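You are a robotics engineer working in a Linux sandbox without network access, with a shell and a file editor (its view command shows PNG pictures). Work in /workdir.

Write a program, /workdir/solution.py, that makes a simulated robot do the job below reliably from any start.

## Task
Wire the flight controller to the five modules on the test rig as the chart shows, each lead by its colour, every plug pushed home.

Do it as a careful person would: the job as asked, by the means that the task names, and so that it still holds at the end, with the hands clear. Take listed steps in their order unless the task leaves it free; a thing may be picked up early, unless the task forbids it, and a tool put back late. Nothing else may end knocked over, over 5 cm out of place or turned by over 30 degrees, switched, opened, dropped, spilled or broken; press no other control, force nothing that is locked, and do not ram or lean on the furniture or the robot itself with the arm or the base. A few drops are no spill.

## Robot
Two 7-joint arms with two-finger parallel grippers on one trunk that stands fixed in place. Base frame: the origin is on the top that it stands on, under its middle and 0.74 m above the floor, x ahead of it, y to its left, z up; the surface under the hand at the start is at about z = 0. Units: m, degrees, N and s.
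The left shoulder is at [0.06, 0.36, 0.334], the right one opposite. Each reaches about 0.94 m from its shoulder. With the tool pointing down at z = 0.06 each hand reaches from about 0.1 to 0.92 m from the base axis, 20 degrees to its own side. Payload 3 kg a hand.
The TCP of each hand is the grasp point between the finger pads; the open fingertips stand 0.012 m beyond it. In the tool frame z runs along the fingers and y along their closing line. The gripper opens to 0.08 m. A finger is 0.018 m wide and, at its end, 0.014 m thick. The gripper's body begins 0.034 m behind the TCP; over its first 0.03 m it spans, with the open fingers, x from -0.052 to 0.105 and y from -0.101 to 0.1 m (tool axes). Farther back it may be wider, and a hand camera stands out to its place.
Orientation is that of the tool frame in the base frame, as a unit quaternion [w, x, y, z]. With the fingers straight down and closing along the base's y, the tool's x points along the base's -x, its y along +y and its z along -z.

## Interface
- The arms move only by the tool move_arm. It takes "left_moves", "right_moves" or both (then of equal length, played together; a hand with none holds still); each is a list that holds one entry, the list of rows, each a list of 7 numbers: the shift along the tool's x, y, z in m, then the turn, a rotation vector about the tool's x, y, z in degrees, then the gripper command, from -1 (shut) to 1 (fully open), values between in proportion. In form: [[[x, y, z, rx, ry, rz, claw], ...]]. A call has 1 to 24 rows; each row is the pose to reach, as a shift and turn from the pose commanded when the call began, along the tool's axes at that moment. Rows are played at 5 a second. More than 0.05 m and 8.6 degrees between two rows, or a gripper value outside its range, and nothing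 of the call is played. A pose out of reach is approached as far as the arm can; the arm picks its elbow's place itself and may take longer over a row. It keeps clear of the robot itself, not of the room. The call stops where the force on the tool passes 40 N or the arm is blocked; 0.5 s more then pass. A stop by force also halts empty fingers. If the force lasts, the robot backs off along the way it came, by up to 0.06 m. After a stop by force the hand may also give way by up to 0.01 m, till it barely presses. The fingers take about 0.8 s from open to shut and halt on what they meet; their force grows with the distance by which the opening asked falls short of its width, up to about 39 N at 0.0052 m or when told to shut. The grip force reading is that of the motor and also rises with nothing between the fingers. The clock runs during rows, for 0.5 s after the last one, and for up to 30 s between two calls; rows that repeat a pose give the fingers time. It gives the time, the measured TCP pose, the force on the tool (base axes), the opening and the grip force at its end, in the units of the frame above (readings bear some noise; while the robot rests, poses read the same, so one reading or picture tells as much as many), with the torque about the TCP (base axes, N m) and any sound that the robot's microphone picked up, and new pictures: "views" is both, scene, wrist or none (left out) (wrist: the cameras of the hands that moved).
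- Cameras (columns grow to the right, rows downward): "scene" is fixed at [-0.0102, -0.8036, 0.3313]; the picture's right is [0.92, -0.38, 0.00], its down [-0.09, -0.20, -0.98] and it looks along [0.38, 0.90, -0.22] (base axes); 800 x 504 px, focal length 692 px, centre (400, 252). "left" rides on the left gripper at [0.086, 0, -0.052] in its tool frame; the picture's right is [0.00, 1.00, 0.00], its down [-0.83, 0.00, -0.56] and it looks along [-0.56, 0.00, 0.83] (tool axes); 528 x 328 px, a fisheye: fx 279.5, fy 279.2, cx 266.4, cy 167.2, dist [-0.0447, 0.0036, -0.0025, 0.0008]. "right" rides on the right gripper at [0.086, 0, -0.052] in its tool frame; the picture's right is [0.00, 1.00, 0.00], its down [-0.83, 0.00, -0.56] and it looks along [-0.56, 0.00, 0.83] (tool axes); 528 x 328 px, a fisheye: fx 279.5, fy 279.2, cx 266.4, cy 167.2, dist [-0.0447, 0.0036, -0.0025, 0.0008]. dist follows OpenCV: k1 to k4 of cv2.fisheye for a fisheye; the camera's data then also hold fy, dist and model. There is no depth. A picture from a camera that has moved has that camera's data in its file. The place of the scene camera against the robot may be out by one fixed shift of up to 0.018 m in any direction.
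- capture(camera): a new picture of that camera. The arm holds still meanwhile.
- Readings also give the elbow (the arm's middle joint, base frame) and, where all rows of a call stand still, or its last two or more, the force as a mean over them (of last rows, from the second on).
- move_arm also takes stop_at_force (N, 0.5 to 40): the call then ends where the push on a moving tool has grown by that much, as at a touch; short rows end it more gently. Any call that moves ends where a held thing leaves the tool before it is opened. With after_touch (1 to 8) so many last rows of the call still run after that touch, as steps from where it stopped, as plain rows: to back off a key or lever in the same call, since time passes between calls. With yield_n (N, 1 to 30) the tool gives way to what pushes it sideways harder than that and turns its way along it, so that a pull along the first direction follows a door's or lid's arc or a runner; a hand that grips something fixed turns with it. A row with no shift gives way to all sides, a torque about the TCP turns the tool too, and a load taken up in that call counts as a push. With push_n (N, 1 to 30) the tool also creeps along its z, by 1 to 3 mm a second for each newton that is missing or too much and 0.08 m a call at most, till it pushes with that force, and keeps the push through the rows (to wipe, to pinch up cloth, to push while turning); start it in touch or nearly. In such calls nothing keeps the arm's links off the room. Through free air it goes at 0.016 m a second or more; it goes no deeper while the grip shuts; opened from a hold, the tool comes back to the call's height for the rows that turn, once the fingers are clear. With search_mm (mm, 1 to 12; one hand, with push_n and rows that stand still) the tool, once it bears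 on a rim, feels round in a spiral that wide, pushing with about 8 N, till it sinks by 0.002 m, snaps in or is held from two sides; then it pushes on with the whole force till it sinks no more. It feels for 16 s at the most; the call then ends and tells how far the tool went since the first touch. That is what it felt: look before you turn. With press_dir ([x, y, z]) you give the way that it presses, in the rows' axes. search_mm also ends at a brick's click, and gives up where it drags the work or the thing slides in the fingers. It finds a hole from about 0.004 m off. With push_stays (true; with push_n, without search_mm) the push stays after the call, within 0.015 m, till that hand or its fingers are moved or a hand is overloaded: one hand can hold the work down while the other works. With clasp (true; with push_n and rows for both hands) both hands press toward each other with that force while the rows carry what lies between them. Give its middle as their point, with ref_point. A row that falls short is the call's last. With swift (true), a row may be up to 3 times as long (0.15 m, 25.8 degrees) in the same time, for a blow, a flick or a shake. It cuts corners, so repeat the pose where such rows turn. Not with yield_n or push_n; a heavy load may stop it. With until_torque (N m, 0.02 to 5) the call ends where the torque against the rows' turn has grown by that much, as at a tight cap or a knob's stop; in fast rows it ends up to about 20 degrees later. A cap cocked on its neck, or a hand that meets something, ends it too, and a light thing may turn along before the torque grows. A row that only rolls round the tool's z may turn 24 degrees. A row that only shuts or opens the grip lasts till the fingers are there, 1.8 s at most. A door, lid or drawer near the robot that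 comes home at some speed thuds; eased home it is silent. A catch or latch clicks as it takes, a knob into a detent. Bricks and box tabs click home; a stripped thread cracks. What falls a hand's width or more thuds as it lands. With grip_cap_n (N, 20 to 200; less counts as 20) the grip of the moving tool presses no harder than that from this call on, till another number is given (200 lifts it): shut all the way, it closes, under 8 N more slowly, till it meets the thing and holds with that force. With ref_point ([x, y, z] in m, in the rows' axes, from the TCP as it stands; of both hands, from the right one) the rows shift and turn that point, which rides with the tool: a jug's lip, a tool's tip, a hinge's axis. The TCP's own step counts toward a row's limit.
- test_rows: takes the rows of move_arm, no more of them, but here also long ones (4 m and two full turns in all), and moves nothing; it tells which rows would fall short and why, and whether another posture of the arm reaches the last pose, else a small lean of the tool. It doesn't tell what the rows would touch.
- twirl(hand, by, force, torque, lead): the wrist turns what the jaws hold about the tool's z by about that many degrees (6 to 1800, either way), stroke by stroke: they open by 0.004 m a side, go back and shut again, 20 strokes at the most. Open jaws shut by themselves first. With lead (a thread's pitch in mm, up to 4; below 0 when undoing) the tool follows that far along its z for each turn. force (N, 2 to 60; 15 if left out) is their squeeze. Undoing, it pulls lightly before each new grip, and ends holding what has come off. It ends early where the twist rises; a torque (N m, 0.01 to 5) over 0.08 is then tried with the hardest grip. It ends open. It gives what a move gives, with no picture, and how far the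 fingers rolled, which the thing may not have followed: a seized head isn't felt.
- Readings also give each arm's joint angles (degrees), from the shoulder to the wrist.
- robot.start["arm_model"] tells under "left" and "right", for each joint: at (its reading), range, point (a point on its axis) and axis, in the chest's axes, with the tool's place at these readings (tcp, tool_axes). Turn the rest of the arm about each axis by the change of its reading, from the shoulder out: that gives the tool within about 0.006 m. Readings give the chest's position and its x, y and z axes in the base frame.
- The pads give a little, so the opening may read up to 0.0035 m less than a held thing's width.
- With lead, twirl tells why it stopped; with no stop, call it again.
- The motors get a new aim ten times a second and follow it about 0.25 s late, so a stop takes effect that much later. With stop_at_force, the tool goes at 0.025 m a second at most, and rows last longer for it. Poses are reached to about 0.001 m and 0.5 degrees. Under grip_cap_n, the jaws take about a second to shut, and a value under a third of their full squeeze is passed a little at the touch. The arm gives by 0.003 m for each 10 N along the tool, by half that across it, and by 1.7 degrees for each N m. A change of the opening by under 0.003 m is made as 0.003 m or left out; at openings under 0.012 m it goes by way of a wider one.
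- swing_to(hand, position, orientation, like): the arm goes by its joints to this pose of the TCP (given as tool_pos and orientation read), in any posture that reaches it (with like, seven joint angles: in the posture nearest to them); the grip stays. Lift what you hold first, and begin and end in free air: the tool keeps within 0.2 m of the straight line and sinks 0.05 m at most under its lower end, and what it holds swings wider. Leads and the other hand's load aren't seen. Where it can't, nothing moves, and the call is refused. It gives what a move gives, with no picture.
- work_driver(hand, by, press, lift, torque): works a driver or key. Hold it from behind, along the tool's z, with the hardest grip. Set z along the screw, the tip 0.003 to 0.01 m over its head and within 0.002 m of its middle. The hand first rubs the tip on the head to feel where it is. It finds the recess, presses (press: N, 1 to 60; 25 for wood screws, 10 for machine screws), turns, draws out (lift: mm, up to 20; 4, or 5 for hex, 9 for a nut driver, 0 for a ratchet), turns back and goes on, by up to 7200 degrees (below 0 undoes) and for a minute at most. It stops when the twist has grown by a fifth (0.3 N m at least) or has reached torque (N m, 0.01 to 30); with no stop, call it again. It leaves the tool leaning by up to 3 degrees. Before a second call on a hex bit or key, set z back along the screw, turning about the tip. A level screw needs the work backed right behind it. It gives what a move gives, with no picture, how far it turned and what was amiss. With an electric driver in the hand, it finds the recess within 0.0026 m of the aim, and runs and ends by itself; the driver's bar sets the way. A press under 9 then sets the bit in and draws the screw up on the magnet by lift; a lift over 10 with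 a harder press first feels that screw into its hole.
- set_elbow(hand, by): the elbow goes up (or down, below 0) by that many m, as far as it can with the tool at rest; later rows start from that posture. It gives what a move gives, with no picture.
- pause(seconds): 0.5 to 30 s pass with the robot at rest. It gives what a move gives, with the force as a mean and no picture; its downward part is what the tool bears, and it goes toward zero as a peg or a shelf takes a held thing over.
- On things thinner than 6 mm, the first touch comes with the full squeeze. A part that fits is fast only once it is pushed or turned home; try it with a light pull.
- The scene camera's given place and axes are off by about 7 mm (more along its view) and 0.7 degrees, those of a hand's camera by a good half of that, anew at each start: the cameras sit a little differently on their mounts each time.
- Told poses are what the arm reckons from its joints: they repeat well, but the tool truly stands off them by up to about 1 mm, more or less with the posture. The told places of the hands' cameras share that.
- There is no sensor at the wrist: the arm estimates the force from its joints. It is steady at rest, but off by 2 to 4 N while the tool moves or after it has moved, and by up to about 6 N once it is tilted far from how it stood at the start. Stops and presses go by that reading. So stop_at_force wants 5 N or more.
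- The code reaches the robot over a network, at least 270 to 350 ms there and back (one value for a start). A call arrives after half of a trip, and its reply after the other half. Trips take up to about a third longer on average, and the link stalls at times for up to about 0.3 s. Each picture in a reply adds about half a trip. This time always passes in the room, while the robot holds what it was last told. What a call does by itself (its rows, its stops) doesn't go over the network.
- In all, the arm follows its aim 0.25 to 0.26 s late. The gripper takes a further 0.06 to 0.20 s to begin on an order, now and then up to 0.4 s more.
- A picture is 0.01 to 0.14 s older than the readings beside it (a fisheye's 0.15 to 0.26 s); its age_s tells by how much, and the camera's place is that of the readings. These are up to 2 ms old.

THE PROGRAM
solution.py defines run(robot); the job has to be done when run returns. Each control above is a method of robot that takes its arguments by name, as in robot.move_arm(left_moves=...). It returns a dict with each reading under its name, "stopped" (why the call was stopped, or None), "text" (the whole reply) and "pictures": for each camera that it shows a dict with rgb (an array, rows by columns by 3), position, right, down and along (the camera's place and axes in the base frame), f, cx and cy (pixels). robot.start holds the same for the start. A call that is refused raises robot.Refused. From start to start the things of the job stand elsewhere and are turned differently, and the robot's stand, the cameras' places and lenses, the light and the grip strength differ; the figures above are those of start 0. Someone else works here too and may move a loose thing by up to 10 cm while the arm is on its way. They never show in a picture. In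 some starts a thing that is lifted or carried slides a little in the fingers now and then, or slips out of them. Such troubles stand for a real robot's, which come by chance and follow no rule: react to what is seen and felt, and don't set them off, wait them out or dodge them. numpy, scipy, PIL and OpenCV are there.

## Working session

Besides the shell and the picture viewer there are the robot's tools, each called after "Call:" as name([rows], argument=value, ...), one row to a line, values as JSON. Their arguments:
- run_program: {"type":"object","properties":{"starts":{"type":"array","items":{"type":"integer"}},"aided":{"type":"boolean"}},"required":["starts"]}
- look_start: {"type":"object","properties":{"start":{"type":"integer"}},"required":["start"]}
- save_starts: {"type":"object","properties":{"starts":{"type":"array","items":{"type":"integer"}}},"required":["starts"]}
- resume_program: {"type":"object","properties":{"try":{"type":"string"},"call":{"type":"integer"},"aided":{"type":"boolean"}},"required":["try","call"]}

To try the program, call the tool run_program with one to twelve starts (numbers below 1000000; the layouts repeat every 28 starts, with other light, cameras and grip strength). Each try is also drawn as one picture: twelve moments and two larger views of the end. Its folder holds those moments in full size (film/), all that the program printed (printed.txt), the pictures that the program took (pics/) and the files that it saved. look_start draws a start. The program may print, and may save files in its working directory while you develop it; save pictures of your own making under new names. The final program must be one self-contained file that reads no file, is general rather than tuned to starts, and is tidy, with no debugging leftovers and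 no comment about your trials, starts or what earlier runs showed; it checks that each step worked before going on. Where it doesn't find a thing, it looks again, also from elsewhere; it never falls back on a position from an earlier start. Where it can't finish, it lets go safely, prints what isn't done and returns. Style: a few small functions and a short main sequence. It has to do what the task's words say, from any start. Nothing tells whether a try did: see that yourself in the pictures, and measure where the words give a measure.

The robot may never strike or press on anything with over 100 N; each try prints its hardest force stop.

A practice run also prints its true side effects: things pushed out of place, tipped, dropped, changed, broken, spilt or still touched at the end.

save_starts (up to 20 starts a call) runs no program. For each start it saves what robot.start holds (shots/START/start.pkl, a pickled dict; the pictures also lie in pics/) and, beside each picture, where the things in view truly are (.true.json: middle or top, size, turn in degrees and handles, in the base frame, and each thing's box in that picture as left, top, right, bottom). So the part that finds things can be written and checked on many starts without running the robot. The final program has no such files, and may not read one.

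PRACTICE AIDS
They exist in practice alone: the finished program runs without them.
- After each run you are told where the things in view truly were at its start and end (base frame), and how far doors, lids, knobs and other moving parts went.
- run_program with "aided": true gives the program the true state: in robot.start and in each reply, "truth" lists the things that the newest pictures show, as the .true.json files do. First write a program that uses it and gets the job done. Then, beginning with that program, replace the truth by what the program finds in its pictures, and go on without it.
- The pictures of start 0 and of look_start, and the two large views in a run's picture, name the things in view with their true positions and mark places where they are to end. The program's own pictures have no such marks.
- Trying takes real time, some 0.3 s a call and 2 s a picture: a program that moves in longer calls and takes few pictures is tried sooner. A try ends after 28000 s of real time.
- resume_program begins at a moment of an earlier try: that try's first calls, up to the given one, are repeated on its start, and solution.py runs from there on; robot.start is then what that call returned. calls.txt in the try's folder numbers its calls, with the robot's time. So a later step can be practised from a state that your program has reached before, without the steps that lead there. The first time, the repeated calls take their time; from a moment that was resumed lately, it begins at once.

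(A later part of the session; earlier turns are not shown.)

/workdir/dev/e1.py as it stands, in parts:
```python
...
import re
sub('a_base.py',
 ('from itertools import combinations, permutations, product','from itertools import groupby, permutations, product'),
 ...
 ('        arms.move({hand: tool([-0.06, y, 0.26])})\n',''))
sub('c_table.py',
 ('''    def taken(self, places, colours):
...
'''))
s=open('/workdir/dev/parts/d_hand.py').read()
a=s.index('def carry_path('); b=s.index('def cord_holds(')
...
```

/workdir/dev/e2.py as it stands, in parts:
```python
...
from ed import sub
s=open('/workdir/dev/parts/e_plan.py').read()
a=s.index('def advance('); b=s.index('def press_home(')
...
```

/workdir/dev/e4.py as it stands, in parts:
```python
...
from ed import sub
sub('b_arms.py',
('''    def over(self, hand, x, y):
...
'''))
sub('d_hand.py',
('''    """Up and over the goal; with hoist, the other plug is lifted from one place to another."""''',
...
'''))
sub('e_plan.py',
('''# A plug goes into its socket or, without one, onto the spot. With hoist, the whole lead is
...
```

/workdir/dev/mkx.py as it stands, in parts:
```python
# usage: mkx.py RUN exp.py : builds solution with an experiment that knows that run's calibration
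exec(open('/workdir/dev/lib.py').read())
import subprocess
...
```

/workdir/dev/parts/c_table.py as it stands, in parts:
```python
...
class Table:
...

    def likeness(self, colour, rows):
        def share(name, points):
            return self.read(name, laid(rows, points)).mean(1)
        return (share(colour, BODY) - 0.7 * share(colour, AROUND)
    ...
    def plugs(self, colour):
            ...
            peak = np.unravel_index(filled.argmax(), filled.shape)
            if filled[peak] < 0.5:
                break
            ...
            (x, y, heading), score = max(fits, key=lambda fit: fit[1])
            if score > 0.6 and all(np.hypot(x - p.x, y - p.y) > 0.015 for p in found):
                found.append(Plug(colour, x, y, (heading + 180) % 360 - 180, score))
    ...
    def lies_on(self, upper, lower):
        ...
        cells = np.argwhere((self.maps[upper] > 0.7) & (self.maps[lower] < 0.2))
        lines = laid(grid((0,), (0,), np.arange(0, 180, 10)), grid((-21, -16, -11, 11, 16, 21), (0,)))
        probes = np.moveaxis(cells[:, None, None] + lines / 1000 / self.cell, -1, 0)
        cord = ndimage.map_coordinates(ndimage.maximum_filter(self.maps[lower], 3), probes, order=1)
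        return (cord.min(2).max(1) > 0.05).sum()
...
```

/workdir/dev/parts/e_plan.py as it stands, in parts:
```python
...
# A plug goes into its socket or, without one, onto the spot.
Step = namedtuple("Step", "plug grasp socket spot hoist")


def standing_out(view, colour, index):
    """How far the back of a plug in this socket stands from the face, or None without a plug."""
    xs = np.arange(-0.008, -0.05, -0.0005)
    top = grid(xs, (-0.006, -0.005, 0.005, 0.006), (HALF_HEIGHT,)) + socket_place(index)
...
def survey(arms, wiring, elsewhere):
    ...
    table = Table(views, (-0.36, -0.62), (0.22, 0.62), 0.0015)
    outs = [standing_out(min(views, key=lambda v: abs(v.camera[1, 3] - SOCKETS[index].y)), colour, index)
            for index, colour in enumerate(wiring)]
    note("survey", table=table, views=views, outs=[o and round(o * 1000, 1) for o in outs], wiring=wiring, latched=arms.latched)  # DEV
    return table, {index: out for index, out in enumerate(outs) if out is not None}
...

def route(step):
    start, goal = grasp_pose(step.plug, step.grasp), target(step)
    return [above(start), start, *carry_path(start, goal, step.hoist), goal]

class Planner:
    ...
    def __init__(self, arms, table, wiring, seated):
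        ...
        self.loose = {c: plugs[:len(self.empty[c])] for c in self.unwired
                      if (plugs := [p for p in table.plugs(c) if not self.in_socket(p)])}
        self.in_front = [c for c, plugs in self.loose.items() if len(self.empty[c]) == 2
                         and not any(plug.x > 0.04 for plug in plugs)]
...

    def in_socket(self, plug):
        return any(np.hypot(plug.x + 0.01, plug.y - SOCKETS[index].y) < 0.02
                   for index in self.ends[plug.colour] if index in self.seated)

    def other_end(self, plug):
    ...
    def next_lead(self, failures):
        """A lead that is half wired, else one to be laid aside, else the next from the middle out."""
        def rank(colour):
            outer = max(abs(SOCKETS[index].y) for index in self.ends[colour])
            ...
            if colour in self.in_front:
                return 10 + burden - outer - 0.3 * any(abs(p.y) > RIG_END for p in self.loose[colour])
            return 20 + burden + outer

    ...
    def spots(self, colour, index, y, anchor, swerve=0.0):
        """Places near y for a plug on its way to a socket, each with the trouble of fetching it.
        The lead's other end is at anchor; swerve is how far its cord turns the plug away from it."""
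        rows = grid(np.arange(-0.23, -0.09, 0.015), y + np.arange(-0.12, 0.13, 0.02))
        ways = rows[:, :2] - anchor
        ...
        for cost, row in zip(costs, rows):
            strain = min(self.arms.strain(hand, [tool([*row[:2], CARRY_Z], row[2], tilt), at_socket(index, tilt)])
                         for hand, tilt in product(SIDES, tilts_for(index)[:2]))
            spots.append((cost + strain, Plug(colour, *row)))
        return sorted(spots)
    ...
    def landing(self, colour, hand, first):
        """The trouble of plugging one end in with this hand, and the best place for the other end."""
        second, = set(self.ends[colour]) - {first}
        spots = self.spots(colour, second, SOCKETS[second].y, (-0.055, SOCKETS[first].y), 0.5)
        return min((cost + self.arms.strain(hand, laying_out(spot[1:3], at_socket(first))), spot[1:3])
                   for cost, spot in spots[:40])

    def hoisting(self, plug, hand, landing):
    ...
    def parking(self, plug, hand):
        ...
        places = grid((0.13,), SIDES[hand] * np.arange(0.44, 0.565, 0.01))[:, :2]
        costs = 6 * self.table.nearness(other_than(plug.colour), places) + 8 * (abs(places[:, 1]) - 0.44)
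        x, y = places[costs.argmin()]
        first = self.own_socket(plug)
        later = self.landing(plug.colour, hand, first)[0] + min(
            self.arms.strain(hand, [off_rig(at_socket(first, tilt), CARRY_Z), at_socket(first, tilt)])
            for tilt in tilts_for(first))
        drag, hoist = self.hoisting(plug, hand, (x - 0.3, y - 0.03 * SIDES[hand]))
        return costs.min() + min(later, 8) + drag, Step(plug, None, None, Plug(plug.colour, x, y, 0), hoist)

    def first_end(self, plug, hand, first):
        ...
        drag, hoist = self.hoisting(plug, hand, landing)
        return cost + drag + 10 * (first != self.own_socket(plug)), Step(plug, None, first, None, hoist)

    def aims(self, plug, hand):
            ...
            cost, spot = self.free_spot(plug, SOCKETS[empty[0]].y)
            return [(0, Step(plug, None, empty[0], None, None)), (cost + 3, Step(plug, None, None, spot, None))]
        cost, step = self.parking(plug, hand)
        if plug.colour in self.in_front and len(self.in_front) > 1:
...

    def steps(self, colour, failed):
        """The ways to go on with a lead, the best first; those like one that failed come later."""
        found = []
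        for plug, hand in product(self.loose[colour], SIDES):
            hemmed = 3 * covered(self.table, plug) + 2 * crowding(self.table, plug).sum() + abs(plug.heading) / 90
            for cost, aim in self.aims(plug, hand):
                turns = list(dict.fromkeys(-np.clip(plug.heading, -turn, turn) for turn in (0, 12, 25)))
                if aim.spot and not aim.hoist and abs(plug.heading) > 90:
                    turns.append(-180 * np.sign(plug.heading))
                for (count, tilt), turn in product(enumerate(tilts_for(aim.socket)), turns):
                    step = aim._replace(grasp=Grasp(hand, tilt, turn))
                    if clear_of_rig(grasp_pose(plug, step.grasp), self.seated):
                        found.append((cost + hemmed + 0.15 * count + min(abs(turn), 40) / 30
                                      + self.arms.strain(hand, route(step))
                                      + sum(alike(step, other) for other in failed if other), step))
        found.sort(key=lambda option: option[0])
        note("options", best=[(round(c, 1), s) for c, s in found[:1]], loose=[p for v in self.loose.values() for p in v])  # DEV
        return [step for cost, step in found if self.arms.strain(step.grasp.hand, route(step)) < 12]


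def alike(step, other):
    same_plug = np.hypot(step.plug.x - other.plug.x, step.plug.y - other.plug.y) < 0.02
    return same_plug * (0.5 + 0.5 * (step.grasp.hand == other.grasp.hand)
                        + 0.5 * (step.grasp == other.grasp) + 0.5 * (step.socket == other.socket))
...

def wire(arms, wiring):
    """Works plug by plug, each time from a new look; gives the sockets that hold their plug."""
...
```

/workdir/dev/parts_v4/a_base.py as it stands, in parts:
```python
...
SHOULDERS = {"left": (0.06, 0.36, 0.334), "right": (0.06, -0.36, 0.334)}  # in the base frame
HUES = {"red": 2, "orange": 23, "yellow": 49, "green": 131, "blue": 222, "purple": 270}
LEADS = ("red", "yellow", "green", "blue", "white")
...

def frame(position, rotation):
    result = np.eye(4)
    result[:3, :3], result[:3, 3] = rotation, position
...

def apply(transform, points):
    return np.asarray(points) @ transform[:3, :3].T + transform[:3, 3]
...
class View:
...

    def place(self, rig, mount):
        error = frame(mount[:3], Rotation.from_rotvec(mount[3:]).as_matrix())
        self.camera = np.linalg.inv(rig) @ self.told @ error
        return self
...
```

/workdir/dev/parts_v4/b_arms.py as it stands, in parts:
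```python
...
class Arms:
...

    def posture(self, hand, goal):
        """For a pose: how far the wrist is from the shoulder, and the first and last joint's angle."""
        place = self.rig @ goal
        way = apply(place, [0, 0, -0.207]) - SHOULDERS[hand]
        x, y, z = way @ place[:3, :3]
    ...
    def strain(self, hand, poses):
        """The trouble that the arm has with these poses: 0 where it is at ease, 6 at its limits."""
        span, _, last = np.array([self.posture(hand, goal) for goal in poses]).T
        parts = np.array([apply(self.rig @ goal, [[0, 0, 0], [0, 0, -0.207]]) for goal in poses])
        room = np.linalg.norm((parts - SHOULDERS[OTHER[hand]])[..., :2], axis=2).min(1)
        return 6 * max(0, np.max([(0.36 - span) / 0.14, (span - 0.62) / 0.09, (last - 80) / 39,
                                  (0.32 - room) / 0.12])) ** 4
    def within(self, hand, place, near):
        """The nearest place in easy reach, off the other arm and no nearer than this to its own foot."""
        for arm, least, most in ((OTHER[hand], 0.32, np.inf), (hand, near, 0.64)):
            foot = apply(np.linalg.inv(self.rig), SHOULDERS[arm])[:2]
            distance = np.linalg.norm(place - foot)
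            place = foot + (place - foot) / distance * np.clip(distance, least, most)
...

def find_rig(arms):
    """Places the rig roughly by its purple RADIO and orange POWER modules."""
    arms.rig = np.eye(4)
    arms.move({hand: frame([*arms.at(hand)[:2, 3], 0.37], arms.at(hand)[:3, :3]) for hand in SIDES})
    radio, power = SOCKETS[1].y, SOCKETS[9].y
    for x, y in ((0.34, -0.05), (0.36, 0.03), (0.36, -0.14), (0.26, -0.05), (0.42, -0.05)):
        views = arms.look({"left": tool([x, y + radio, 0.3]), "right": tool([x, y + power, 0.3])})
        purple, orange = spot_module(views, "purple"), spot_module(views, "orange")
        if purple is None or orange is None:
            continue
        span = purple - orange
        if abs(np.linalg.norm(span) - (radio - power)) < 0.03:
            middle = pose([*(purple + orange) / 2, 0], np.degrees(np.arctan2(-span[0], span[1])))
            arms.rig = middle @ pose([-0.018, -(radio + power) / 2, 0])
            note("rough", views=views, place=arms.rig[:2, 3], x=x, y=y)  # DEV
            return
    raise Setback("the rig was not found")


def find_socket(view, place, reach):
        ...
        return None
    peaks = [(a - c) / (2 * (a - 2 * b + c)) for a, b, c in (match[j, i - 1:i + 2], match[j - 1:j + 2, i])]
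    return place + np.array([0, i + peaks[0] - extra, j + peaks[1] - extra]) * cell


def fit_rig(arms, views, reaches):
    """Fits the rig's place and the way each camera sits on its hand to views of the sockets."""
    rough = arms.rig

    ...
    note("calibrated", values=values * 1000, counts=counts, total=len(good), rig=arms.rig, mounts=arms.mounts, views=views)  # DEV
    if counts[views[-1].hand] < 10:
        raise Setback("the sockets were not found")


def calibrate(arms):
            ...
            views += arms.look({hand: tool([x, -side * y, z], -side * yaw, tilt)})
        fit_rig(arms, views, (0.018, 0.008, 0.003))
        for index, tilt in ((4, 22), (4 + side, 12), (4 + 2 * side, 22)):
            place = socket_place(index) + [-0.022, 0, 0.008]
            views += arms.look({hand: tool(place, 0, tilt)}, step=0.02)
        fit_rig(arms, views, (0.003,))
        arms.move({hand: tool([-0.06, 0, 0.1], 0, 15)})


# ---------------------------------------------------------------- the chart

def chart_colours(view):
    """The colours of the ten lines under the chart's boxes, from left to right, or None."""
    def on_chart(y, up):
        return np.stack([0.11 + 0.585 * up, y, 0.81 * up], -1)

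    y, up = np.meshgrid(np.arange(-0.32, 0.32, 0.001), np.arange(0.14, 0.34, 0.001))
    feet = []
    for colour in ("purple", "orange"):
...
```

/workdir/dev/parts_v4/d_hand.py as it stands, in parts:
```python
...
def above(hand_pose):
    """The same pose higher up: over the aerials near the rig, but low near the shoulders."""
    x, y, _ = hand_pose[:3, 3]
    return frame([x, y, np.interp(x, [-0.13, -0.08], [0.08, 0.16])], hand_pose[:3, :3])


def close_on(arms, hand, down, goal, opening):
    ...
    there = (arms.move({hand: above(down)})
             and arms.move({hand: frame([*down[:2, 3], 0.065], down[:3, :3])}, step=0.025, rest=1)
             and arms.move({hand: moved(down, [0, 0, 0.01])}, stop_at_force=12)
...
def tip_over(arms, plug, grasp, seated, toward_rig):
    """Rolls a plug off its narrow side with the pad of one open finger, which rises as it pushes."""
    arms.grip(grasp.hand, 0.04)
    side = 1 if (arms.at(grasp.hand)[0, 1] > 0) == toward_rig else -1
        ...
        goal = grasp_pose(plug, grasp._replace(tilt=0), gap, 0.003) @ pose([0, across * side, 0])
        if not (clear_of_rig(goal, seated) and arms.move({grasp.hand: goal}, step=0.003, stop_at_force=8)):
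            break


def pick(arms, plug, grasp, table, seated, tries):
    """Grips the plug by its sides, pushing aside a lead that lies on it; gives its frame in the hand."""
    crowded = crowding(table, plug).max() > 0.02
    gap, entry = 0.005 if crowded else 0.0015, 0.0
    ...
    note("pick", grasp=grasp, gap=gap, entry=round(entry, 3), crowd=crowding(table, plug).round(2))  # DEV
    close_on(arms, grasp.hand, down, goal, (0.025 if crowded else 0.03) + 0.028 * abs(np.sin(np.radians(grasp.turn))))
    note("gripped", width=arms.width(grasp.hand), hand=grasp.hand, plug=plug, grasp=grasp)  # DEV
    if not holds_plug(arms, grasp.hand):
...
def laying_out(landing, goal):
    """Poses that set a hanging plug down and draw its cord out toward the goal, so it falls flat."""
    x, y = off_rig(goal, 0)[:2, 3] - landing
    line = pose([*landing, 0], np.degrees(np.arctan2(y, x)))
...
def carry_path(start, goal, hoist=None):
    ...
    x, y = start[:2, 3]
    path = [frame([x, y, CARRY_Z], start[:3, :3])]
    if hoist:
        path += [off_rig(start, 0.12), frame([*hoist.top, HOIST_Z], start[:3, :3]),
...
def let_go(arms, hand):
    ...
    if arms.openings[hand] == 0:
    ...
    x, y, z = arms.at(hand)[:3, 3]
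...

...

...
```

```bash
cd /workdir && python3 - <<'E'
exec(open('dev/ed.py').read())
sub('a_base.py',
('''def frame(position, rotation):
''','''def frame(position, rotation):
'''),
('''    def place(self, rig, mount):
''','''    def place(self, rig, mount):
        """Puts the camera into the rig's frame, corrected for the way it sits on its hand."""
'''))
sub('b_arms.py',
('''        """For a pose: how far the wrist is from the shoulder, and the first and last joint's angle."""
''','''        """For a pose: the wrist's distance from the shoulder, the first and last joint's angle."""
'''),
('''        span, _, last = np.array([self.posture(hand, goal) for goal in poses]).T
        parts = np.array([apply(self.rig @ goal, [[0, 0, 0], [0, 0, -0.207]]) for goal in poses])
        room = np.linalg.norm((parts - SHOULDERS[OTHER[hand]])[..., :2], axis=2).min(1)
''','''        span, _, last = np.array([self.posture(hand, goal) for goal in poses]).T
        parts = np.array([apply(goal, [[0, 0, 0], WRIST]) for goal in poses])
        room = np.linalg.norm(parts[..., :2] - self.foot(OTHER[hand]), axis=2).min(1)
'''),
('''apply(place, [0, 0, -0.207])''','''apply(place, WRIST)'''),
('''    def posture(self, hand, goal):
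''','''    def foot(self, hand):
        return apply(np.linalg.inv(self.rig), SHOULDERS[hand])[:2]

    def posture(self, hand, goal):
'''),
('''        """The nearest place in easy reach, off the other arm and no nearer than this to its own foot."""
        for arm, least, most in ((OTHER[hand], 0.32, np.inf), (hand, near, 0.64)):
            foot = apply(np.linalg.inv(self.rig), SHOULDERS[arm])[:2]
''','''        """The nearest place in easy reach, off the other arm and at least so far from its foot."""
        for arm, least, most in ((OTHER[hand], 0.32, np.inf), (hand, near, 0.64)):
            foot = self.foot(arm)
'''),
('''def find_rig(arms):
    """Places the rig roughly by its purple RADIO and orange POWER modules."""
    arms.rig = np.eye(4)
    arms.move({hand: frame([*arms.at(hand)[:2, 3], 0.37], arms.at(hand)[:3, :3]) for hand in SIDES})
    radio, power = SOCKETS[1].y, SOCKETS[9].y
    for x, y in ((0.34, -0.05), (0.36, 0.03), (0.36, -0.14), (0.26, -0.05), (0.42, -0.05)):
        views = arms.look({"left": tool([x, y + radio, 0.3]), "right": tool([x, y + power, 0.3])})
        purple, orange = spot_module(views, "purple"), spot_module(views, "orange")
        if purple is None or orange is None:
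            continue
        span = purple - orange
        if abs(np.linalg.norm(span) - (radio - power)) < 0.03:
            middle = pose([*(purple + orange) / 2, 0], np.degrees(np.arctan2(-span[0], span[1])))
            arms.rig = middle @ pose([-0.018, -(radio + power) / 2, 0])
            note("rough", views=views, place=arms.rig[:2, 3], x=x, y=y)  # DEV
            return
    raise Setback("the rig was not found")
''','''def spot_rig(arms, x, y):
    """Places the rig roughly by its purple RADIO and orange POWER modules, if both show."""
    arms.rig, arms.mounts = np.eye(4), {hand: np.zeros(6) for hand in SIDES}
    arms.move({hand: at_height(arms.at(hand), 0.37) for hand in SIDES})
    radio, power = SOCKETS[1].y, SOCKETS[9].y
    views = arms.look({"left": tool([x, y + radio, 0.3]), "right": tool([x, y + power, 0.3])})
    purple, orange = spot_module(views, "purple"), spot_module(views, "orange")
    if purple is None or orange is None:
        return False
    span = purple - orange
    middle = pose([*(purple + orange) / 2, 0], np.degrees(np.arctan2(-span[0], span[1])))
    arms.rig = middle @ pose([-0.018, -(radio + power) / 2, 0])
    note("rough", views=views, place=arms.rig[:2, 3], x=x, y=y)  # DEV
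    return abs(np.linalg.norm(span) - (radio - power)) < 0.03
'''),
('''    peaks = [(a - c) / (2 * (a - 2 * b + c)) for a, b, c in (match[j, i - 1:i + 2], match[j - 1:j + 2, i])]
''','''    peaks = [(a - c) / (2 * (a - 2 * b + c))
             for a, b, c in (match[j, i - 1:i + 2], match[j - 1:j + 2, i])]
'''),
('''    """Fits the rig's place and the way each camera sits on its hand to views of the sockets."""
''','''    """Fits the rig's place and the way each camera sits on its hand to views of the sockets;
    tells whether enough sockets bear the fit out."""
'''),
('''    if counts[views[-1].hand] < 10:
        raise Setback("the sockets were not found")
''','''    return counts[views[-1].hand] >= 10
'''),
('''        fit_rig(arms, views, (0.018, 0.008, 0.003))
''','''        if not fit_rig(arms, views, (0.018, 0.008, 0.003)):
            return False
'''),
('''        fit_rig(arms, views, (0.003,))
        arms.move({hand: tool([-0.06, 0, 0.1], 0, 15)})
''','''        arms.move({hand: tool([-0.06, 0, 0.1], 0, 15)})
        if not fit_rig(arms, views, (0.003,)):
            return False
    return True


def find_rig(arms):
    for x, y in ((0.34, -0.05), (0.36, 0.03), (0.36, -0.14), (0.26, -0.05), (0.42, -0.05)):
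        if spot_rig(arms, x, y) and calibrate(arms):
            return
    raise Setback("the rig and its sockets were not found")
'''))
sub('a_base.py',
('''HUES = {''','''WRIST = (0, 0, -0.207)  # in the tool's frame
HUES = {'''),
('''def apply(transform, points):''','''def at_height(start, z):
    return frame([*start[:2, 3], z], start[:3, :3])


def apply(transform, points):'''))
sub('c_table.py',
('''            if filled[peak] < 0.5:''','''            if filled[peak] < 0.42:'''),
('''if score > 0.6 and''','''if score > 0.35 and'''),
('''        lines = laid(grid((0,), (0,), np.arange(0, 180, 10)), grid((-21, -16, -11, 11, 16, 21), (0,)))
        probes = np.moveaxis(cells[:, None, None] + lines / 1000 / self.cell, -1, 0)
''','''        both_ways = grid((-0.021, -0.016, -0.011, 0.011, 0.016, 0.021), (0,))
        lines = laid(grid((0,), (0,), np.arange(0, 180, 10)), both_ways)
        probes = np.moveaxis(cells[:, None, None] + lines / self.cell, -1, 0)
'''),
('''    def likeness(self, colour, rows):
''','''    def likeness(self, colour, rows):
        """How well a plug with its black sleeve and cord fits at each row of x, y and heading."""
'''))
sub('d_hand.py',
('''    x, y, _ = hand_pose[:3, 3]
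    return frame([x, y, np.interp(x, [-0.13, -0.08], [0.08, 0.16])], hand_pose[:3, :3])
''','''    return at_height(hand_pose, np.interp(hand_pose[0, 3], [-0.13, -0.08], [0.08, 0.16]))
'''),
('''arms.move({hand: frame([*down[:2, 3], 0.065], down[:3, :3])}, step=0.025, rest=1)''','''arms.move({hand: at_height(down, 0.065)}, step=0.025, rest=1)'''),
('''    """Rolls a plug off its narrow side with the pad of one open finger, which rises as it pushes."""
''','''    """Rolls a plug off its narrow side with one open finger, which rises as it pushes."""
'''),
('''        if not (clear_of_rig(goal, seated) and arms.move({grasp.hand: goal}, step=0.003, stop_at_force=8)):
''','''        if not (clear_of_rig(goal, seated)
                and arms.move({grasp.hand: goal}, step=0.003, stop_at_force=8)):
'''),
('''    """Grips the plug by its sides, pushing aside a lead that lies on it; gives its frame in the hand."""
''','''    """Grips the plug by its sides, pushing off a lead on top; gives its frame in the hand."""
'''),
('''    close_on(arms, grasp.hand, down, goal, (0.025 if crowded else 0.03) + 0.028 * abs(np.sin(np.radians(grasp.turn))))
''','''    opening = (0.025 if crowded else 0.03) + 0.028 * abs(np.sin(np.radians(grasp.turn)))
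    close_on(arms, grasp.hand, down, goal, opening)
'''),
('''    """Poses that set a hanging plug down and draw its cord out toward the goal, so it falls flat."""
''','''    """Poses that set a hanging plug down and draw its cord toward the goal, so it falls flat."""
'''),
('''    path = [frame([x, y, CARRY_Z], start[:3, :3])]
''','''    path = [at_height(start, CARRY_Z)]
'''),
('''    """Opens the fingers, lower down if they hold a lead in the air, and rises clear of the leads."""
''','''    """Opens the fingers, lower down if they hold a lead in the air, and rises clear."""
'''),
('''    x, y, z = arms.at(hand)[:3, 3]
    if z < 0.06:
''','''    x, _, z = arms.at(hand)[:3, 3]
    if z < 0.06:
'''),
('''    for (count, place), turn, tilt, way in product(enumerate(table.cord(plug)), (0, 20, -20, 40, -40),
                                                   (0, 15, -12), (0, 180)):
''','''    for (count, place), turn, tilt, way in product(
            enumerate(table.cord(plug)), (0, 20, -20, 40, -40), (0, 15, -12), (0, 180)):
'''),
('''            yaw = 100 * np.sign(place.heading) - spot.heading if way else 0
            end = grasp_pose(spot, Grasp(None, tilt, yaw), 0.004, 0 if way else -0.022 - 0.004 * count)
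''','''            yaw = 100 * np.sign(place.heading) - spot.heading if way else 0
            along = 0 if way else -0.022 - 0.004 * count
            end = grasp_pose(spot, Grasp(None, tilt, yaw), 0.004, along)
'''),
)
s=open('dev/parts/d_hand.py').read()
a=s.index('def fit_held('); b=s.index('def holding(')
s=s[:a]+'''def find_sleeve(view, mask, expected):
    """Where the black sleeve leaves a held plug's back, in the expected frame, or None."""
    value = view.rgb.max(2)
    arc = np.radians(np.linspace(-10, 190, 15))
    ring = np.stack([0 * arc, np.cos(arc), np.sin(arc)], 1)
    backs = grid((-HALF_LENGTH,), np.arange(-30, 30, 1.5) / 1e4, np.arange(-90, 90, 1.5) / 1e4)

    def around(image, off):
        places = apply(expected, backs[:, None] + ring * (RELIEF_RADIUS + off))
        return view.sample(image, places).mean(1)

    darkness = 1 - around(value, -0.0009) / (around(value, 0.0012) + 0.01)
    outline = around(value, 0.0005) - around(value, -0.0005)
    best = np.argmax(outline * ramp(darkness, 0, 0.6) * around(mask, 0.0015))
    return backs[best] if darkness[best] >= 0.3 else None


def fit_held(view, colour, expected):
    """A held plug's frame, from its black sleeve and its far top edge, or None."""
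    mask = view.mask("pale" if colour == "white" else colour)
    back = find_sleeve(view, mask, expected)
    if back is None:
        return None
    plugs = [expected @ pose(back, 0, pitch) @ pose([HALF_LENGTH, 0, 0])
             for pitch in np.arange(-24, 24, 0.2)]
    heights = HALF_HEIGHT + np.array([-0.0012, -0.0004, 0.0004, 0.0012])
    edge = grid((HALF_LENGTH,), np.linspace(-0.005, 0.005, 9), heights)
    places = np.array([apply(plug, edge) for plug in plugs]).reshape(-1, 9, 4, 3)
    steps = [np.diff(view.sample(channel, places[:, :, 1:3]))[..., 0].mean(1)
             for channel in cv2.split(view.rgb)]
    inside, _, _, outside = view.sample(mask, places).mean(1).T
    edges = np.linalg.norm(steps, axis=0) * inside * (1 - outside) ** 2
    note("held", back=back[1:] * 1000, pitch=edges.argmax() * 0.2 - 24, edge=edges.max(), views=[view], colour=colour, expected=expected)  # DEV
    return plugs[edges.argmax()] if edges.max() >= 0.03 else None


'''+s[b:]
open('dev/parts/d_hand.py','w').write(s)
sub('d_hand.py',
('''def plug_in(arms, hand, colour, index, held):
''','''def plug_in(arms, hand, colour, index, held):
    """Aims the held plug at the socket and pushes, a little off the aim if that fails."""
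'''))
sub('e_plan.py',
('''    outs = [standing_out(min(views, key=lambda v: abs(v.camera[1, 3] - SOCKETS[index].y)), colour, index)
            for index, colour in enumerate(wiring)]
''','''    outs = [standing_out(views, colour, index) for index, colour in enumerate(wiring)]
'''),
('''def standing_out(view, colour, index):
    """How far the back of a plug in this socket stands from the face, or None without a plug."""
''','''def standing_out(views, colour, index):
    """How far the back of a plug in this socket stands from the face, or None without a plug."""
    view = min(views, key=lambda view: abs(view.camera[1, 3] - SOCKETS[index].y))
'''),
('''                      if (plugs := [p for p in table.plugs(c) if not self.in_socket(p)])}
''','''                      if (plugs := list(filter(self.is_loose, table.plugs(c))))}
'''),
('''    def in_socket(self, plug):
        return any(np.hypot(plug.x + 0.01, plug.y - SOCKETS[index].y) < 0.02
                   for index in self.ends[plug.colour] if index in self.seated)
''','''    def is_loose(self, plug):
        """Whether what looks like a plug is neither in a socket nor part of an arm's foot."""
        return (all(np.hypot(plug.x + 0.01, plug.y - SOCKETS[index].y) > 0.02
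                    for index in self.seated.intersection(self.ends[plug.colour]))
                and all(np.hypot(*(plug[1:3] - self.arms.foot(hand))) > 0.11 for hand in SIDES))
'''),
('''        """A lead that is half wired, else one to be laid aside, else the next from the middle out."""
''','''        """A half wired lead, else one to be laid aside, else the next from the middle out."""
'''),
('''                return 10 + burden - outer - 0.3 * any(abs(p.y) > RIG_END for p in self.loose[colour])
''','''                far_out = any(abs(plug.y) > RIG_END for plug in self.loose[colour])
                return 10 + burden - outer - 0.3 * far_out
'''),
('''        The lead's other end is at anchor; swerve is how far its cord turns the plug away from it."""
''','''        The lead's other end is at anchor; by swerve its cord turns the plug away from there."""
'''),
('''            strain = min(self.arms.strain(hand, [tool([*row[:2], CARRY_Z], row[2], tilt), at_socket(index, tilt)])
                         for hand, tilt in product(SIDES, tilts_for(index)[:2]))
''','''            fetches = [[tool([*row[:2], CARRY_Z], row[2], tilt), at_socket(index, tilt)]
                       for tilt in tilts_for(index)[:2]]
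            strain = min(self.arms.strain(hand, poses) for hand, poses in product(SIDES, fetches))
'''),
('''        """The trouble of plugging one end in with this hand, and the best place for the other end."""
''','''        """The trouble of plugging one end in with this hand, and the best place for the other."""
'''),
('''        return min((cost + self.arms.strain(hand, laying_out(spot[1:3], at_socket(first))), spot[1:3])
                   for cost, spot in spots[:40])
''','''        return min((cost + self.arms.strain(hand, laying_out((x, y), at_socket(first))), (x, y))
                   for cost, (_, x, y, *_) in spots[:40])
'''),
('''        costs = 6 * self.table.nearness(other_than(plug.colour), places) + 8 * (abs(places[:, 1]) - 0.44)
''','''        costs = (6 * self.table.nearness(other_than(plug.colour), places)
                 + 8 * (abs(places[:, 1]) - 0.44))
'''),
('''            self.arms.strain(hand, [off_rig(at_socket(first, tilt), CARRY_Z), at_socket(first, tilt)])
            for tilt in tilts_for(first))
''','''            self.arms.strain(hand, [off_rig(goal, CARRY_Z), goal])
            for goal in (at_socket(first, tilt) for tilt in tilts_for(first)))
'''),
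('''        return costs.min() + min(later, 8) + drag, Step(plug, None, None, Plug(plug.colour, x, y, 0), hoist)
''','''        step = Step(plug, spot=Plug(plug.colour, x, y, 0), hoist=hoist)
        return costs.min() + min(later, 8) + drag, step
'''),
('''        return cost + drag + 10 * (first != self.own_socket(plug)), Step(plug, None, first, None, hoist)
''','''        twisted = first != self.own_socket(plug)
        return cost + drag + 10 * twisted, Step(plug, socket=first, hoist=hoist)
'''),
('''            return [(0, Step(plug, None, empty[0], None, None)), (cost + 3, Step(plug, None, None, spot, None))]
''','''            return [(0, Step(plug, socket=empty[0])), (cost + 3, Step(plug, spot=spot))]
'''),
('''Step = namedtuple("Step", "plug grasp socket spot hoist")''','''Step = namedtuple("Step", "plug grasp socket spot hoist", defaults=[None] * 4)'''),
('''    def steps(self, colour, failed):
        """The ways to go on with a lead, the best first; those like one that failed come later."""
        found = []
        for plug, hand in product(self.loose[colour], SIDES):
            hemmed = 3 * covered(self.table, plug) + 2 * crowding(self.table, plug).sum() + abs(plug.heading) / 90
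            for cost, aim in self.aims(plug, hand):
                turns = list(dict.fromkeys(-np.clip(plug.heading, -turn, turn) for turn in (0, 12, 25)))
                if aim.spot and not aim.hoist and abs(plug.heading) > 90:
                    turns.append(-180 * np.sign(plug.heading))
                for (count, tilt), turn in product(enumerate(tilts_for(aim.socket)), turns):
                    step = aim._replace(grasp=Grasp(hand, tilt, turn))
                    if clear_of_rig(grasp_pose(plug, step.grasp), self.seated):
                        found.append((cost + hemmed + 0.15 * count + min(abs(turn), 40) / 30
                                      + self.arms.strain(hand, route(step))
                                      + sum(alike(step, other) for other in failed if other), step))
        found.sort(key=lambda option: option[0])
        note("options", best=[(round(c, 1), s) for c, s in found[:1]], loose=[p for v in self.loose.values() for p in v])  # DEV
        return [step for cost, step in found if self.arms.strain(step.grasp.hand, route(step)) < 12]
''','''    def grasps(self, aim, hand):
        """The grips that keep the hand clear of the rig, each with its trouble."""
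        plug = aim.plug
        hemmed = 3 * covered(self.table, plug) + 2 * crowding(self.table, plug).sum()
        turns = list(dict.fromkeys(-np.clip(plug.heading, -turn, turn) for turn in (0, 12, 25)))
        if aim.spot and not aim.hoist and abs(plug.heading) > 90:
            turns.append(-180 * np.sign(plug.heading))
        for (count, tilt), turn in product(enumerate(tilts_for(aim.socket)), turns):
            grasp = Grasp(hand, tilt, turn)
            if clear_of_rig(grasp_pose(plug, grasp), self.seated):
                yield hemmed + abs(plug.heading) / 90 + 0.15 * count + min(abs(turn), 40) / 30, grasp

    def steps(self, colour, failed):
        """The ways to go on with a lead, the best first; those like one that failed come later."""
        found = []
        for plug, hand in product(self.loose[colour], SIDES):
            for cost, aim in self.aims(plug, hand):
                for trouble, grasp in self.grasps(aim, hand):
                    step = aim._replace(grasp=grasp)
                    strain = self.arms.strain(hand, route(step))
                    repeats = sum(alike(step, other) for other in failed if other)
                    if strain < 12:
                        found.append((cost + trouble + strain + repeats, step))
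        found.sort(key=lambda option: option[0])
        note("options", best=[(round(c, 1), s) for c, s in found[:1]], loose=[p for v in self.loose.values() for p in v])  # DEV
        return [step for _, step in found]
'''),
('''def alike(step, other):
''','''def alike(step, other):
    """From 0 for steps with different plugs to 2 for the same step."""
'''),
('''def route(step):
''','''def route(step):
    """The poses that the hand passes in the step."""
'''),
)
s=open('dev/parts/e_plan.py').read()
a=s.index('def wire(')
s=s[:a]+'''def wire(arms, wiring, seated):
    """Works plug by plug, each time from a new look; seated keeps the sockets that are done."""
    pressed, failures, misses = set(), {colour: [] for colour in LEADS}, 0
    for rounds_left in range(40, -1, -1):
        table, outs = survey(arms, wiring, misses + sum(map(len, failures.values())))
        seated.update(outs)
        if arms.latched < len(seated):
            seated.intersection_update(outs)
        doubtful = seated - pressed if arms.latched < len(seated) else set()
        if not rounds_left or misses > 3 or (len(seated) == len(SOCKETS) and not doubtful):
            return
        planner = Planner(arms, table, wiring, seated)
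        try:
            if planner.loose and (len(planner.loose) == len(planner.unwired) or misses > 1):
                misses, colour = 0, planner.next_lead(failures)
                advance(arms, planner, colour, failures[colour])
            elif doubtful and not planner.unwired:
                index = max(doubtful, key=outs.get)
                pressed.add(index)
                press_home(arms, wiring[index], index, outs[index])
            else:
                misses += 1
        except (Setback, arms.robot.Refused) as setback:
            print(f"Trying again: {setback}.")


def run(robot):
    arms, seated = Arms(robot), set()
    try:
        find_rig(arms)
        wire(arms, read_chart(arms), seated)
    except (Setback, robot.Refused) as setback:
        print(f"Giving up: {setback}.")
    for hand in SIDES:
        arms.step_aside(hand)
    empty = [socket.name for index, socket in enumerate(SOCKETS) if index not in seated]
    if empty:
        print(f"Not plugged in: {', '.join(empty)}.")
    elif arms.latched < len(SOCKETS):
        print("All plugs are in their sockets, but one was not heard to snap home.")
    else:
        print("All five leads are plugged in.")
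'''
open('dev/parts/e_plan.py','w').write(s)
E
grep -v '# DEV$' dev/parts/[a-e]_*.py -n | awk -F: '{l=length($0)-length($1)-length($2)-2; if (l>100) print $0}'; python3 dev/build.py; python3 dev/t6.py 0 3 7 10 22
```

```text
dev/parts/e_plan.py:193:                yield hemmed + abs(plug.heading) / 90 + 0.15 * count + min(abs(turn), 40) / 30, grasp
1264 lines
0 0.00 rR< bL>-20!1.9 gL> yR< W8L22(-9,0) W6R Y2R(-9,-13) Y7L G5L(-9,20) G1R B3L(-9,27) B0R25!1.8 R4R(-9,-24) R9L 4s
3 -0.05 bR>$10 gL<$9 rR< wL> Y7L(-11,10) Y2R W8L22(-9,0) W6R0 G1L(-20,6)!2.0$6 G5L0 R4R(-9,-24) R9L B0R25(-20,4)!5.4$9 B3L0 5s
7 -0.14 bL>-20 gR<-10 rR<$6 wL>$4 Y7L(-9,10) Y2R G1R(-20,0) G5L W8L25(-9,4)!3.1$6 W6L0 B3L(-14,27) B0R25 R4R0(-9,-38)$5 R9R0 4s
10 -0.05 bL>25!6.9$10 gR<-10 rL> yR< W8L22(-9,0) W6R Y2R(-9,-13) Y7L G1R(-20,-1) G5L B3L(-11,27) B0R25 R9L25(-18,-1) R4R0 4s
22 0.06 gR<-20 bL>-20 rR< wL> Y7L0(-12,10) Y2R G1R(-20,-3) G5L0 W8L22(-20,-5) W6R0 B3L0(-11,27) B0R25 R4R(-17,-22) R9L 5s
```

```bash
cd /workdir && python3 - <<'E'
exec(open('dev/ed.py').read())
sub('e_plan.py',
('''        hemmed = 3 * covered(self.table, plug) + 2 * crowding(self.table, plug).sum()
''','''        awkward = (3 * covered(self.table, plug) + 2 * crowding(self.table, plug).sum()
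                   + abs(plug.heading) / 90)
'''),
('''yield hemmed + abs(plug.heading) / 90 + 0.15''','''yield awkward + 0.15'''))
exec(open('/workdir/dev/lib.py').read())
n=0;bad=0
for r in ('021_start84','021_start104'):
    for l in load(r):
        if l['tag']=='held':
            NOTES.clear(); T=fit_held(mkview(l['views'][0]),l['colour'],l['expected']); n+=1
            if not NOTES: print('none',l['dark']); continue
            k=NOTES[-1][1]
            if abs(k['back']-l['back']).max()>1e-6 or abs(k['pitch']-l['pitch'])>1e-6: print(k['back'],l['back'],k['pitch'],l['pitch'])
print(n)
E
cat > dev/x_home.py <<'E'
def run(robot):
    arms = resumed(robot); _ST['arms'] = arms; arms.latched = 10
    index = 4
    plug = Plug('red', -0.013, SOCKETS[index].y, 0, z=SOCKET_Z)
    goal = grasp_pose(plug, Grasp(None, 12, 0)); hand = 'right'
    arms.take_turn(hand, -0.06, plug.y); arms.openings[hand] = 0.027
    arms.move({hand: moved(goal, [-0.03, 0, 0.06])}); arms.move({hand: moved(goal, [-0.005, 0, 0.025])}); arms.move({hand: goal}, stop_at_force=12)
    arms.grip(hand, 0); print('w', arms.width(hand))
    for k in range(10):
        arms.shift(hand, [-0.0015, 0, 0], step=0.001); print(arms.force(hand), arms.latched, arms.at(hand)[:3, 3])
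        if arms.latched < 10: break
    arms.shift(hand, [arms.force(hand)[0] * 0.0003, 0, 0], step=0.003)
    arms.grip(hand, 0.027); let_go(arms, hand)
    seated = set(range(10))
    wire(arms, WIRING, seated); print(seated, arms.latched)
    for hand in SIDES: arms.step_aside(hand)
E
python3 dev/mkx.py 021_start94 dev/x_home.py; tail -5 runs/021_start94/calls.txt | cut -c1-150; sed -n 514,520p runs/021_start94/calls.txt | cut -c1-120
```

```text
39
1294 lines
515 1495.3 s move_arm
516 1499.1 s move_arm
517 1502.0 s move_arm
518 1505.7 s swing_to
519 1508.5 s swing_to
514 1492.7 s swing_to
515 1495.3 s move_arm
516 1499.1 s move_arm
517 1502.0 s move_arm
518 1505.7 s swing_to
519 1508.5 s swing_to
```

Call:
resume_program(try="021_start94", call=519)

```text
start 94: the program ran to its end; ended at 2022 s after 224 calls; force stops 0; side effects: none; picture: runs/022_start94/film.png
truly, at the start (base frame, m): yellow lead middle [0.247, -0.141, 0.004]; yellow plug middle [0.331, -0.05, 0.007], turned -67.0 degrees; yellow plug middle [0.37, -0.146, 0.007], turned -68.0 degrees; blue lead middle [0.35, 0.324, 0.003]; blue plug middle [0.473, 0.311, 0.007], turned -121.0 degrees; blue plug middle [0.42, 0.221, 0.007], turned -121.0 degrees; red lead middle [0.254, 0.088, 0.003]; red plug middle [0.338, 0.178, 0.007], turned -68.0 degrees; red plug middle [0.377, 0.082, 0.007], turned -68.0 degrees; green lead middle [0.26, -0.301, 0.003]; green plug middle [0.38, -0.331, 0.007], turned -129.0 degrees; green plug middle [0.315, -0.412, 0.007], turned -129.0 degrees; white lead middle [0.224, -0.041, 0.003]; white plug middle [0.35, 0.013, 0.007], turned -90.0 degrees; white plug middle [0.321, -0.097, 0.007], turned -84.0 degrees; wiring chart middle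 [0.669, -0.05, 0.133], turned -90.0 degrees
truly, at the end (base frame, m): yellow lead middle [0.356, -0.064, 0.013]; yellow plug middle [0.452, 0.055, 0.036], turned -90.0 degrees; yellow plug middle [0.452, -0.185, 0.036], turned -92.0 degrees; blue lead middle [0.35, 0.113, 0.017]; blue plug middle [0.452, 0.22, 0.036], turned -89.0 degrees; blue plug middle [0.452, 0.015, 0.036], turned -91.0 degrees; red lead middle [0.373, -0.177, 0.023]; red plug middle [0.452, -0.025, 0.036], turned -90.0 degrees; red plug middle [0.452, -0.335, 0.036], turned -91.0 degrees; green lead middle [0.35, 0.036, 0.014]; green plug middle [0.452, 0.135, 0.036], turned -89.0 degrees; green plug middle [0.452, -0.065, 0.036], turned -90.0 degrees; white lead middle [0.346, -0.187, 0.014]; white plug middle [0.452, -0.105, 0.036], turned -90.0 degrees; white plug middle [0.452, -0.26, 0.036], turned -90.0 degrees
[5] w 0.017
[6] [ 2.89988739  0.20162616 -0.2       ] 10 [-0.01875568  0.02530095  0.044     ]
[7] [ 8.79977431  0.40493458 -0.2       ] 10 [-0.01875568  0.02530095  0.044     ]
[8] [11.59904489  1.70650448 -0.1       ] 10 [-0.01885568  0.02530089  0.0439    ]
[9] [9.4997742 0.4053271 0.8      ] 10 [-0.02095563  0.02519972  0.0439    ]
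[10] [12.29971769  0.5068972   0.8       ] 10 [-0.02165557  0.02509932  0.0441    ]
[11] [ 0.89983163  0.30050463 -1.5       ] 9 [-0.02745563  0.02519607  0.0442    ]
[35] Trying again: the fingers did not close on the cord.
[55] Trying again: the hand did not get to where the lead goes.
[75] Trying again: the hand did not get to where the lead goes.
[96] Trying again: the hand did not get to where the lead goes.
[124] Trying again: the red plug has turned in the fingers.
[137] Trying again: the red lead offers no hold.
[222] {0, 1, 2, 3, 4, 5, 6, 7, 8, 9} 10
```

```bash
cd /workdir && python3 dev/tl.py 022_start94 | cut -c1-260; python3 dev/sv.py 022_start94 survey
```

```text
 => w 0.017 => [ 2.89988739  0.20162616 -0.2      => [ 8.79977431  0.40493458 -0.2      => [11.59904489  1.70650448 -0.1      => [9.4997742 0.4053271 0.8      ] 10 => [12.29971769  0.5068972   0.8      heard: pop => [ 0.89983163  0.30050463 -1.5     
22 ####.##### L9 $none p0.0 => the fingers did not close on the c
41 ####.##### L9 $none p1.4 !f [51>-111,-85,18 short25 F3,0,2] => the hand did not get to where the  heard: thud
61 ####.##### L9 p2.9 !f [71>-180,-110,16 short27 F6,1,0] => the hand did not get to where the 
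81 ####.##### L9 $0.3 r(-70,-50,19) L/12/0 4 crowd[0 0.1] !f heard: pop [91>-72,-53,75 short12 F0,0,-2] => the hand did not get to where the 
102 ####.##### L8 $1.4 r(-72,-50,17) R/0/0 4 crowd[0 0.04] held(2.85,-5.1,17.4) nohole held(2.85,-3,9.6) nohole !f [120>-218,-75,13 short3 F0,0,1] => the red plug has turned in the fin
130 ####.#.### L8 => the red lead offers no hold.
143 ####.#.### L8 $1.4 w(-189,-44,46) L/12/-25 6 held(-0.3,7.35,-13.4) SNAP4/-10.7
174 ####.##### L9 $1.8 r(-222,-63,53) L/0/-25 4 held(0,4.8,-6.4) nohole nohole nohole nohole !f feel-4.47 held(0.15,-2.25,1.6) nohole nohole nohole SNAP7/-10.3
222 ########## L10 => {0, 1, 2, 3, 4, 5, 6, 7, 8, 9} 10
```

View /workdir/pics/a.png

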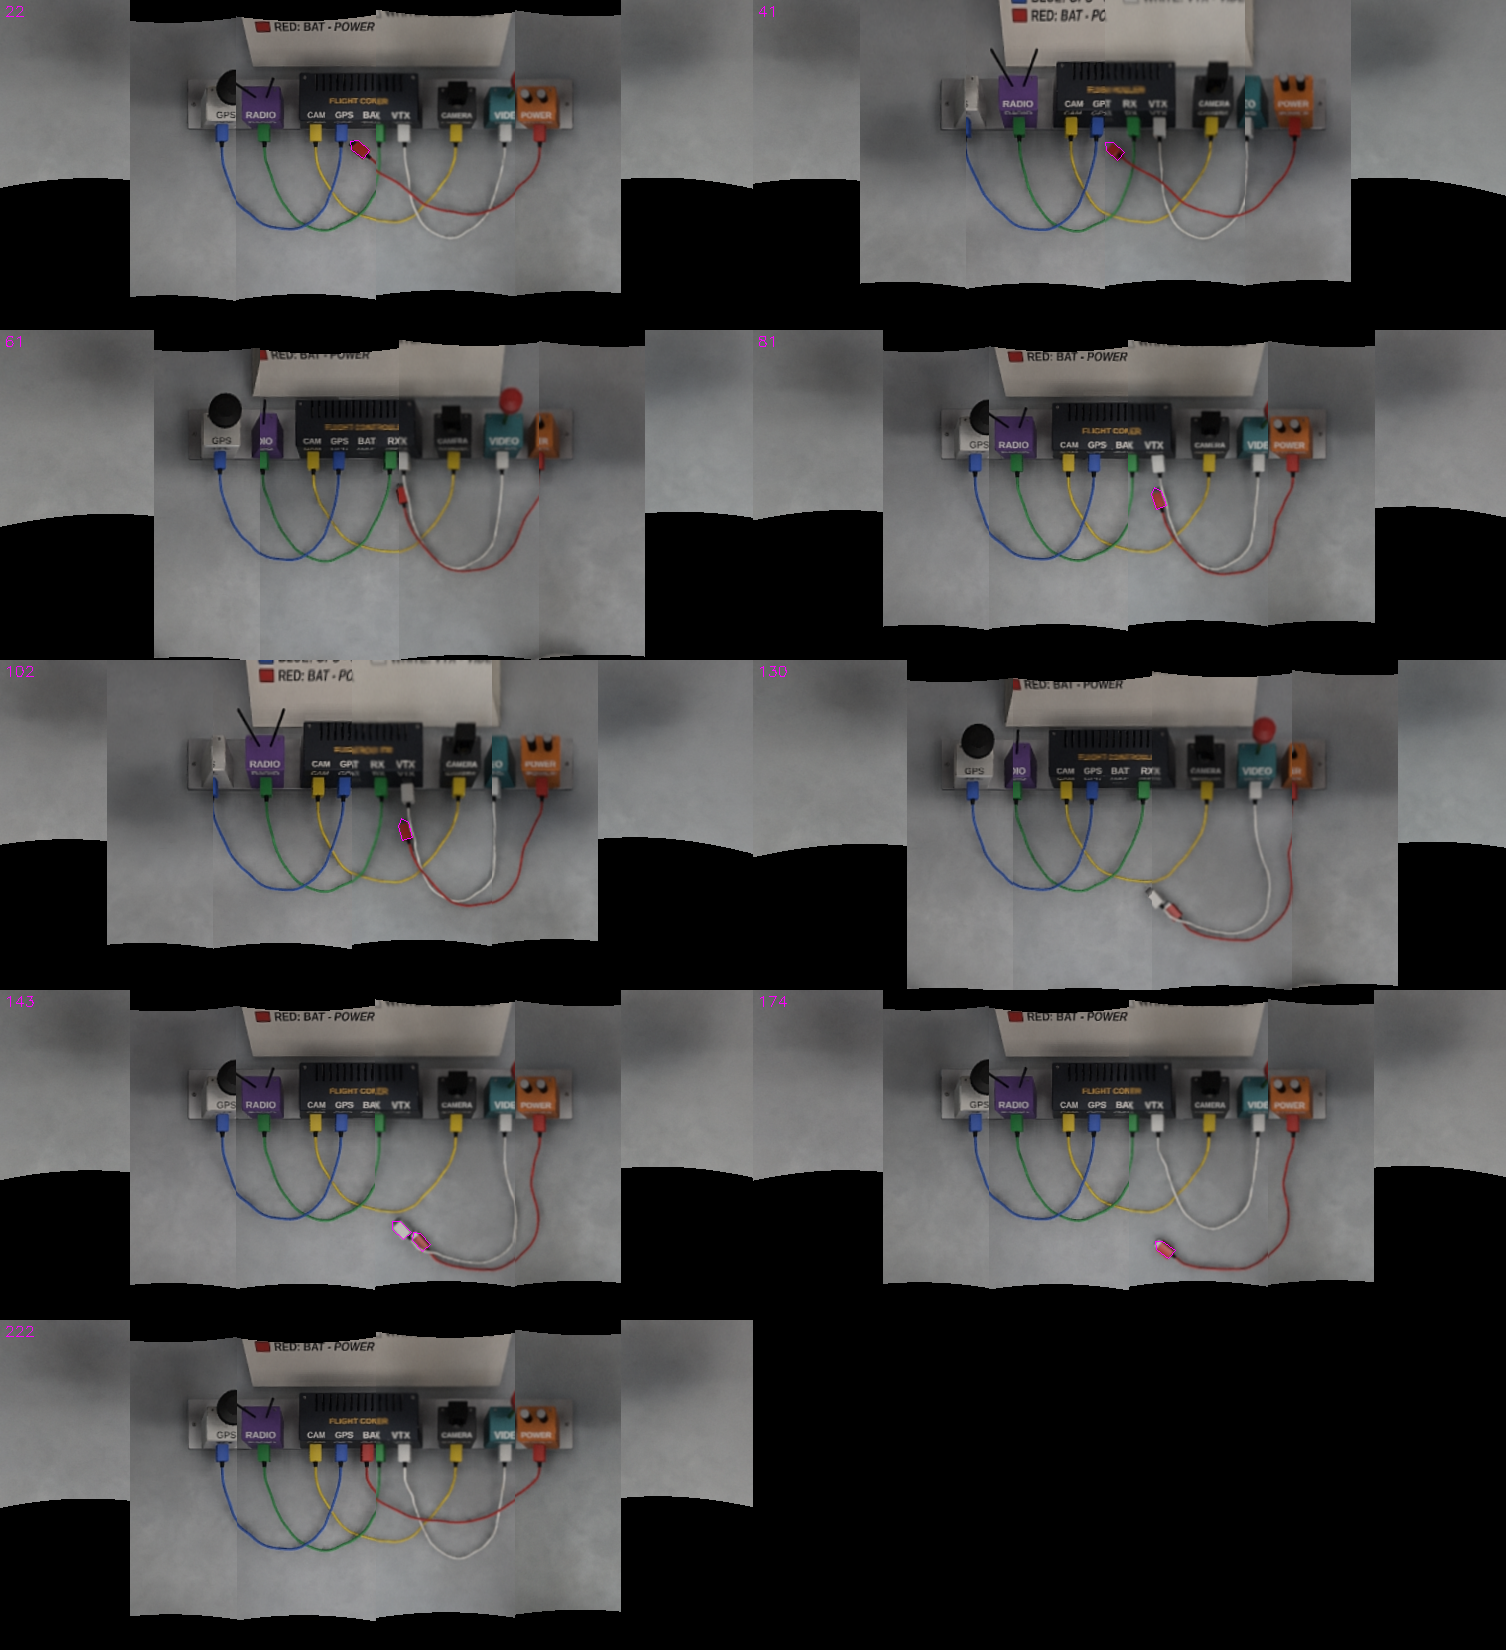

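```bash
cd /workdir && python3 - <<'E'
s=open('dev/x_home.py').read()
s=s.replace("    arms.shift(hand, [arms.force(hand)[0] * 0.0003, 0, 0], step=0.003)\n","""    for k in range(6):
        arms.shift(hand, [0.0015, 0, 0], step=0.001); print(arms.force(hand), arms.latched, arms.at(hand)[:3, 3])
        if arms.at(hand)[0, 3] > -0.0235: break
    arms.shift(hand, [arms.force(hand)[0] * 0.0003, 0, 0], step=0.003)
""")
open('dev/x_home.py','w').write(s)
E
python3 dev/mkx.py 021_start94 dev/x_home.py
```

```text
1297 lines
```

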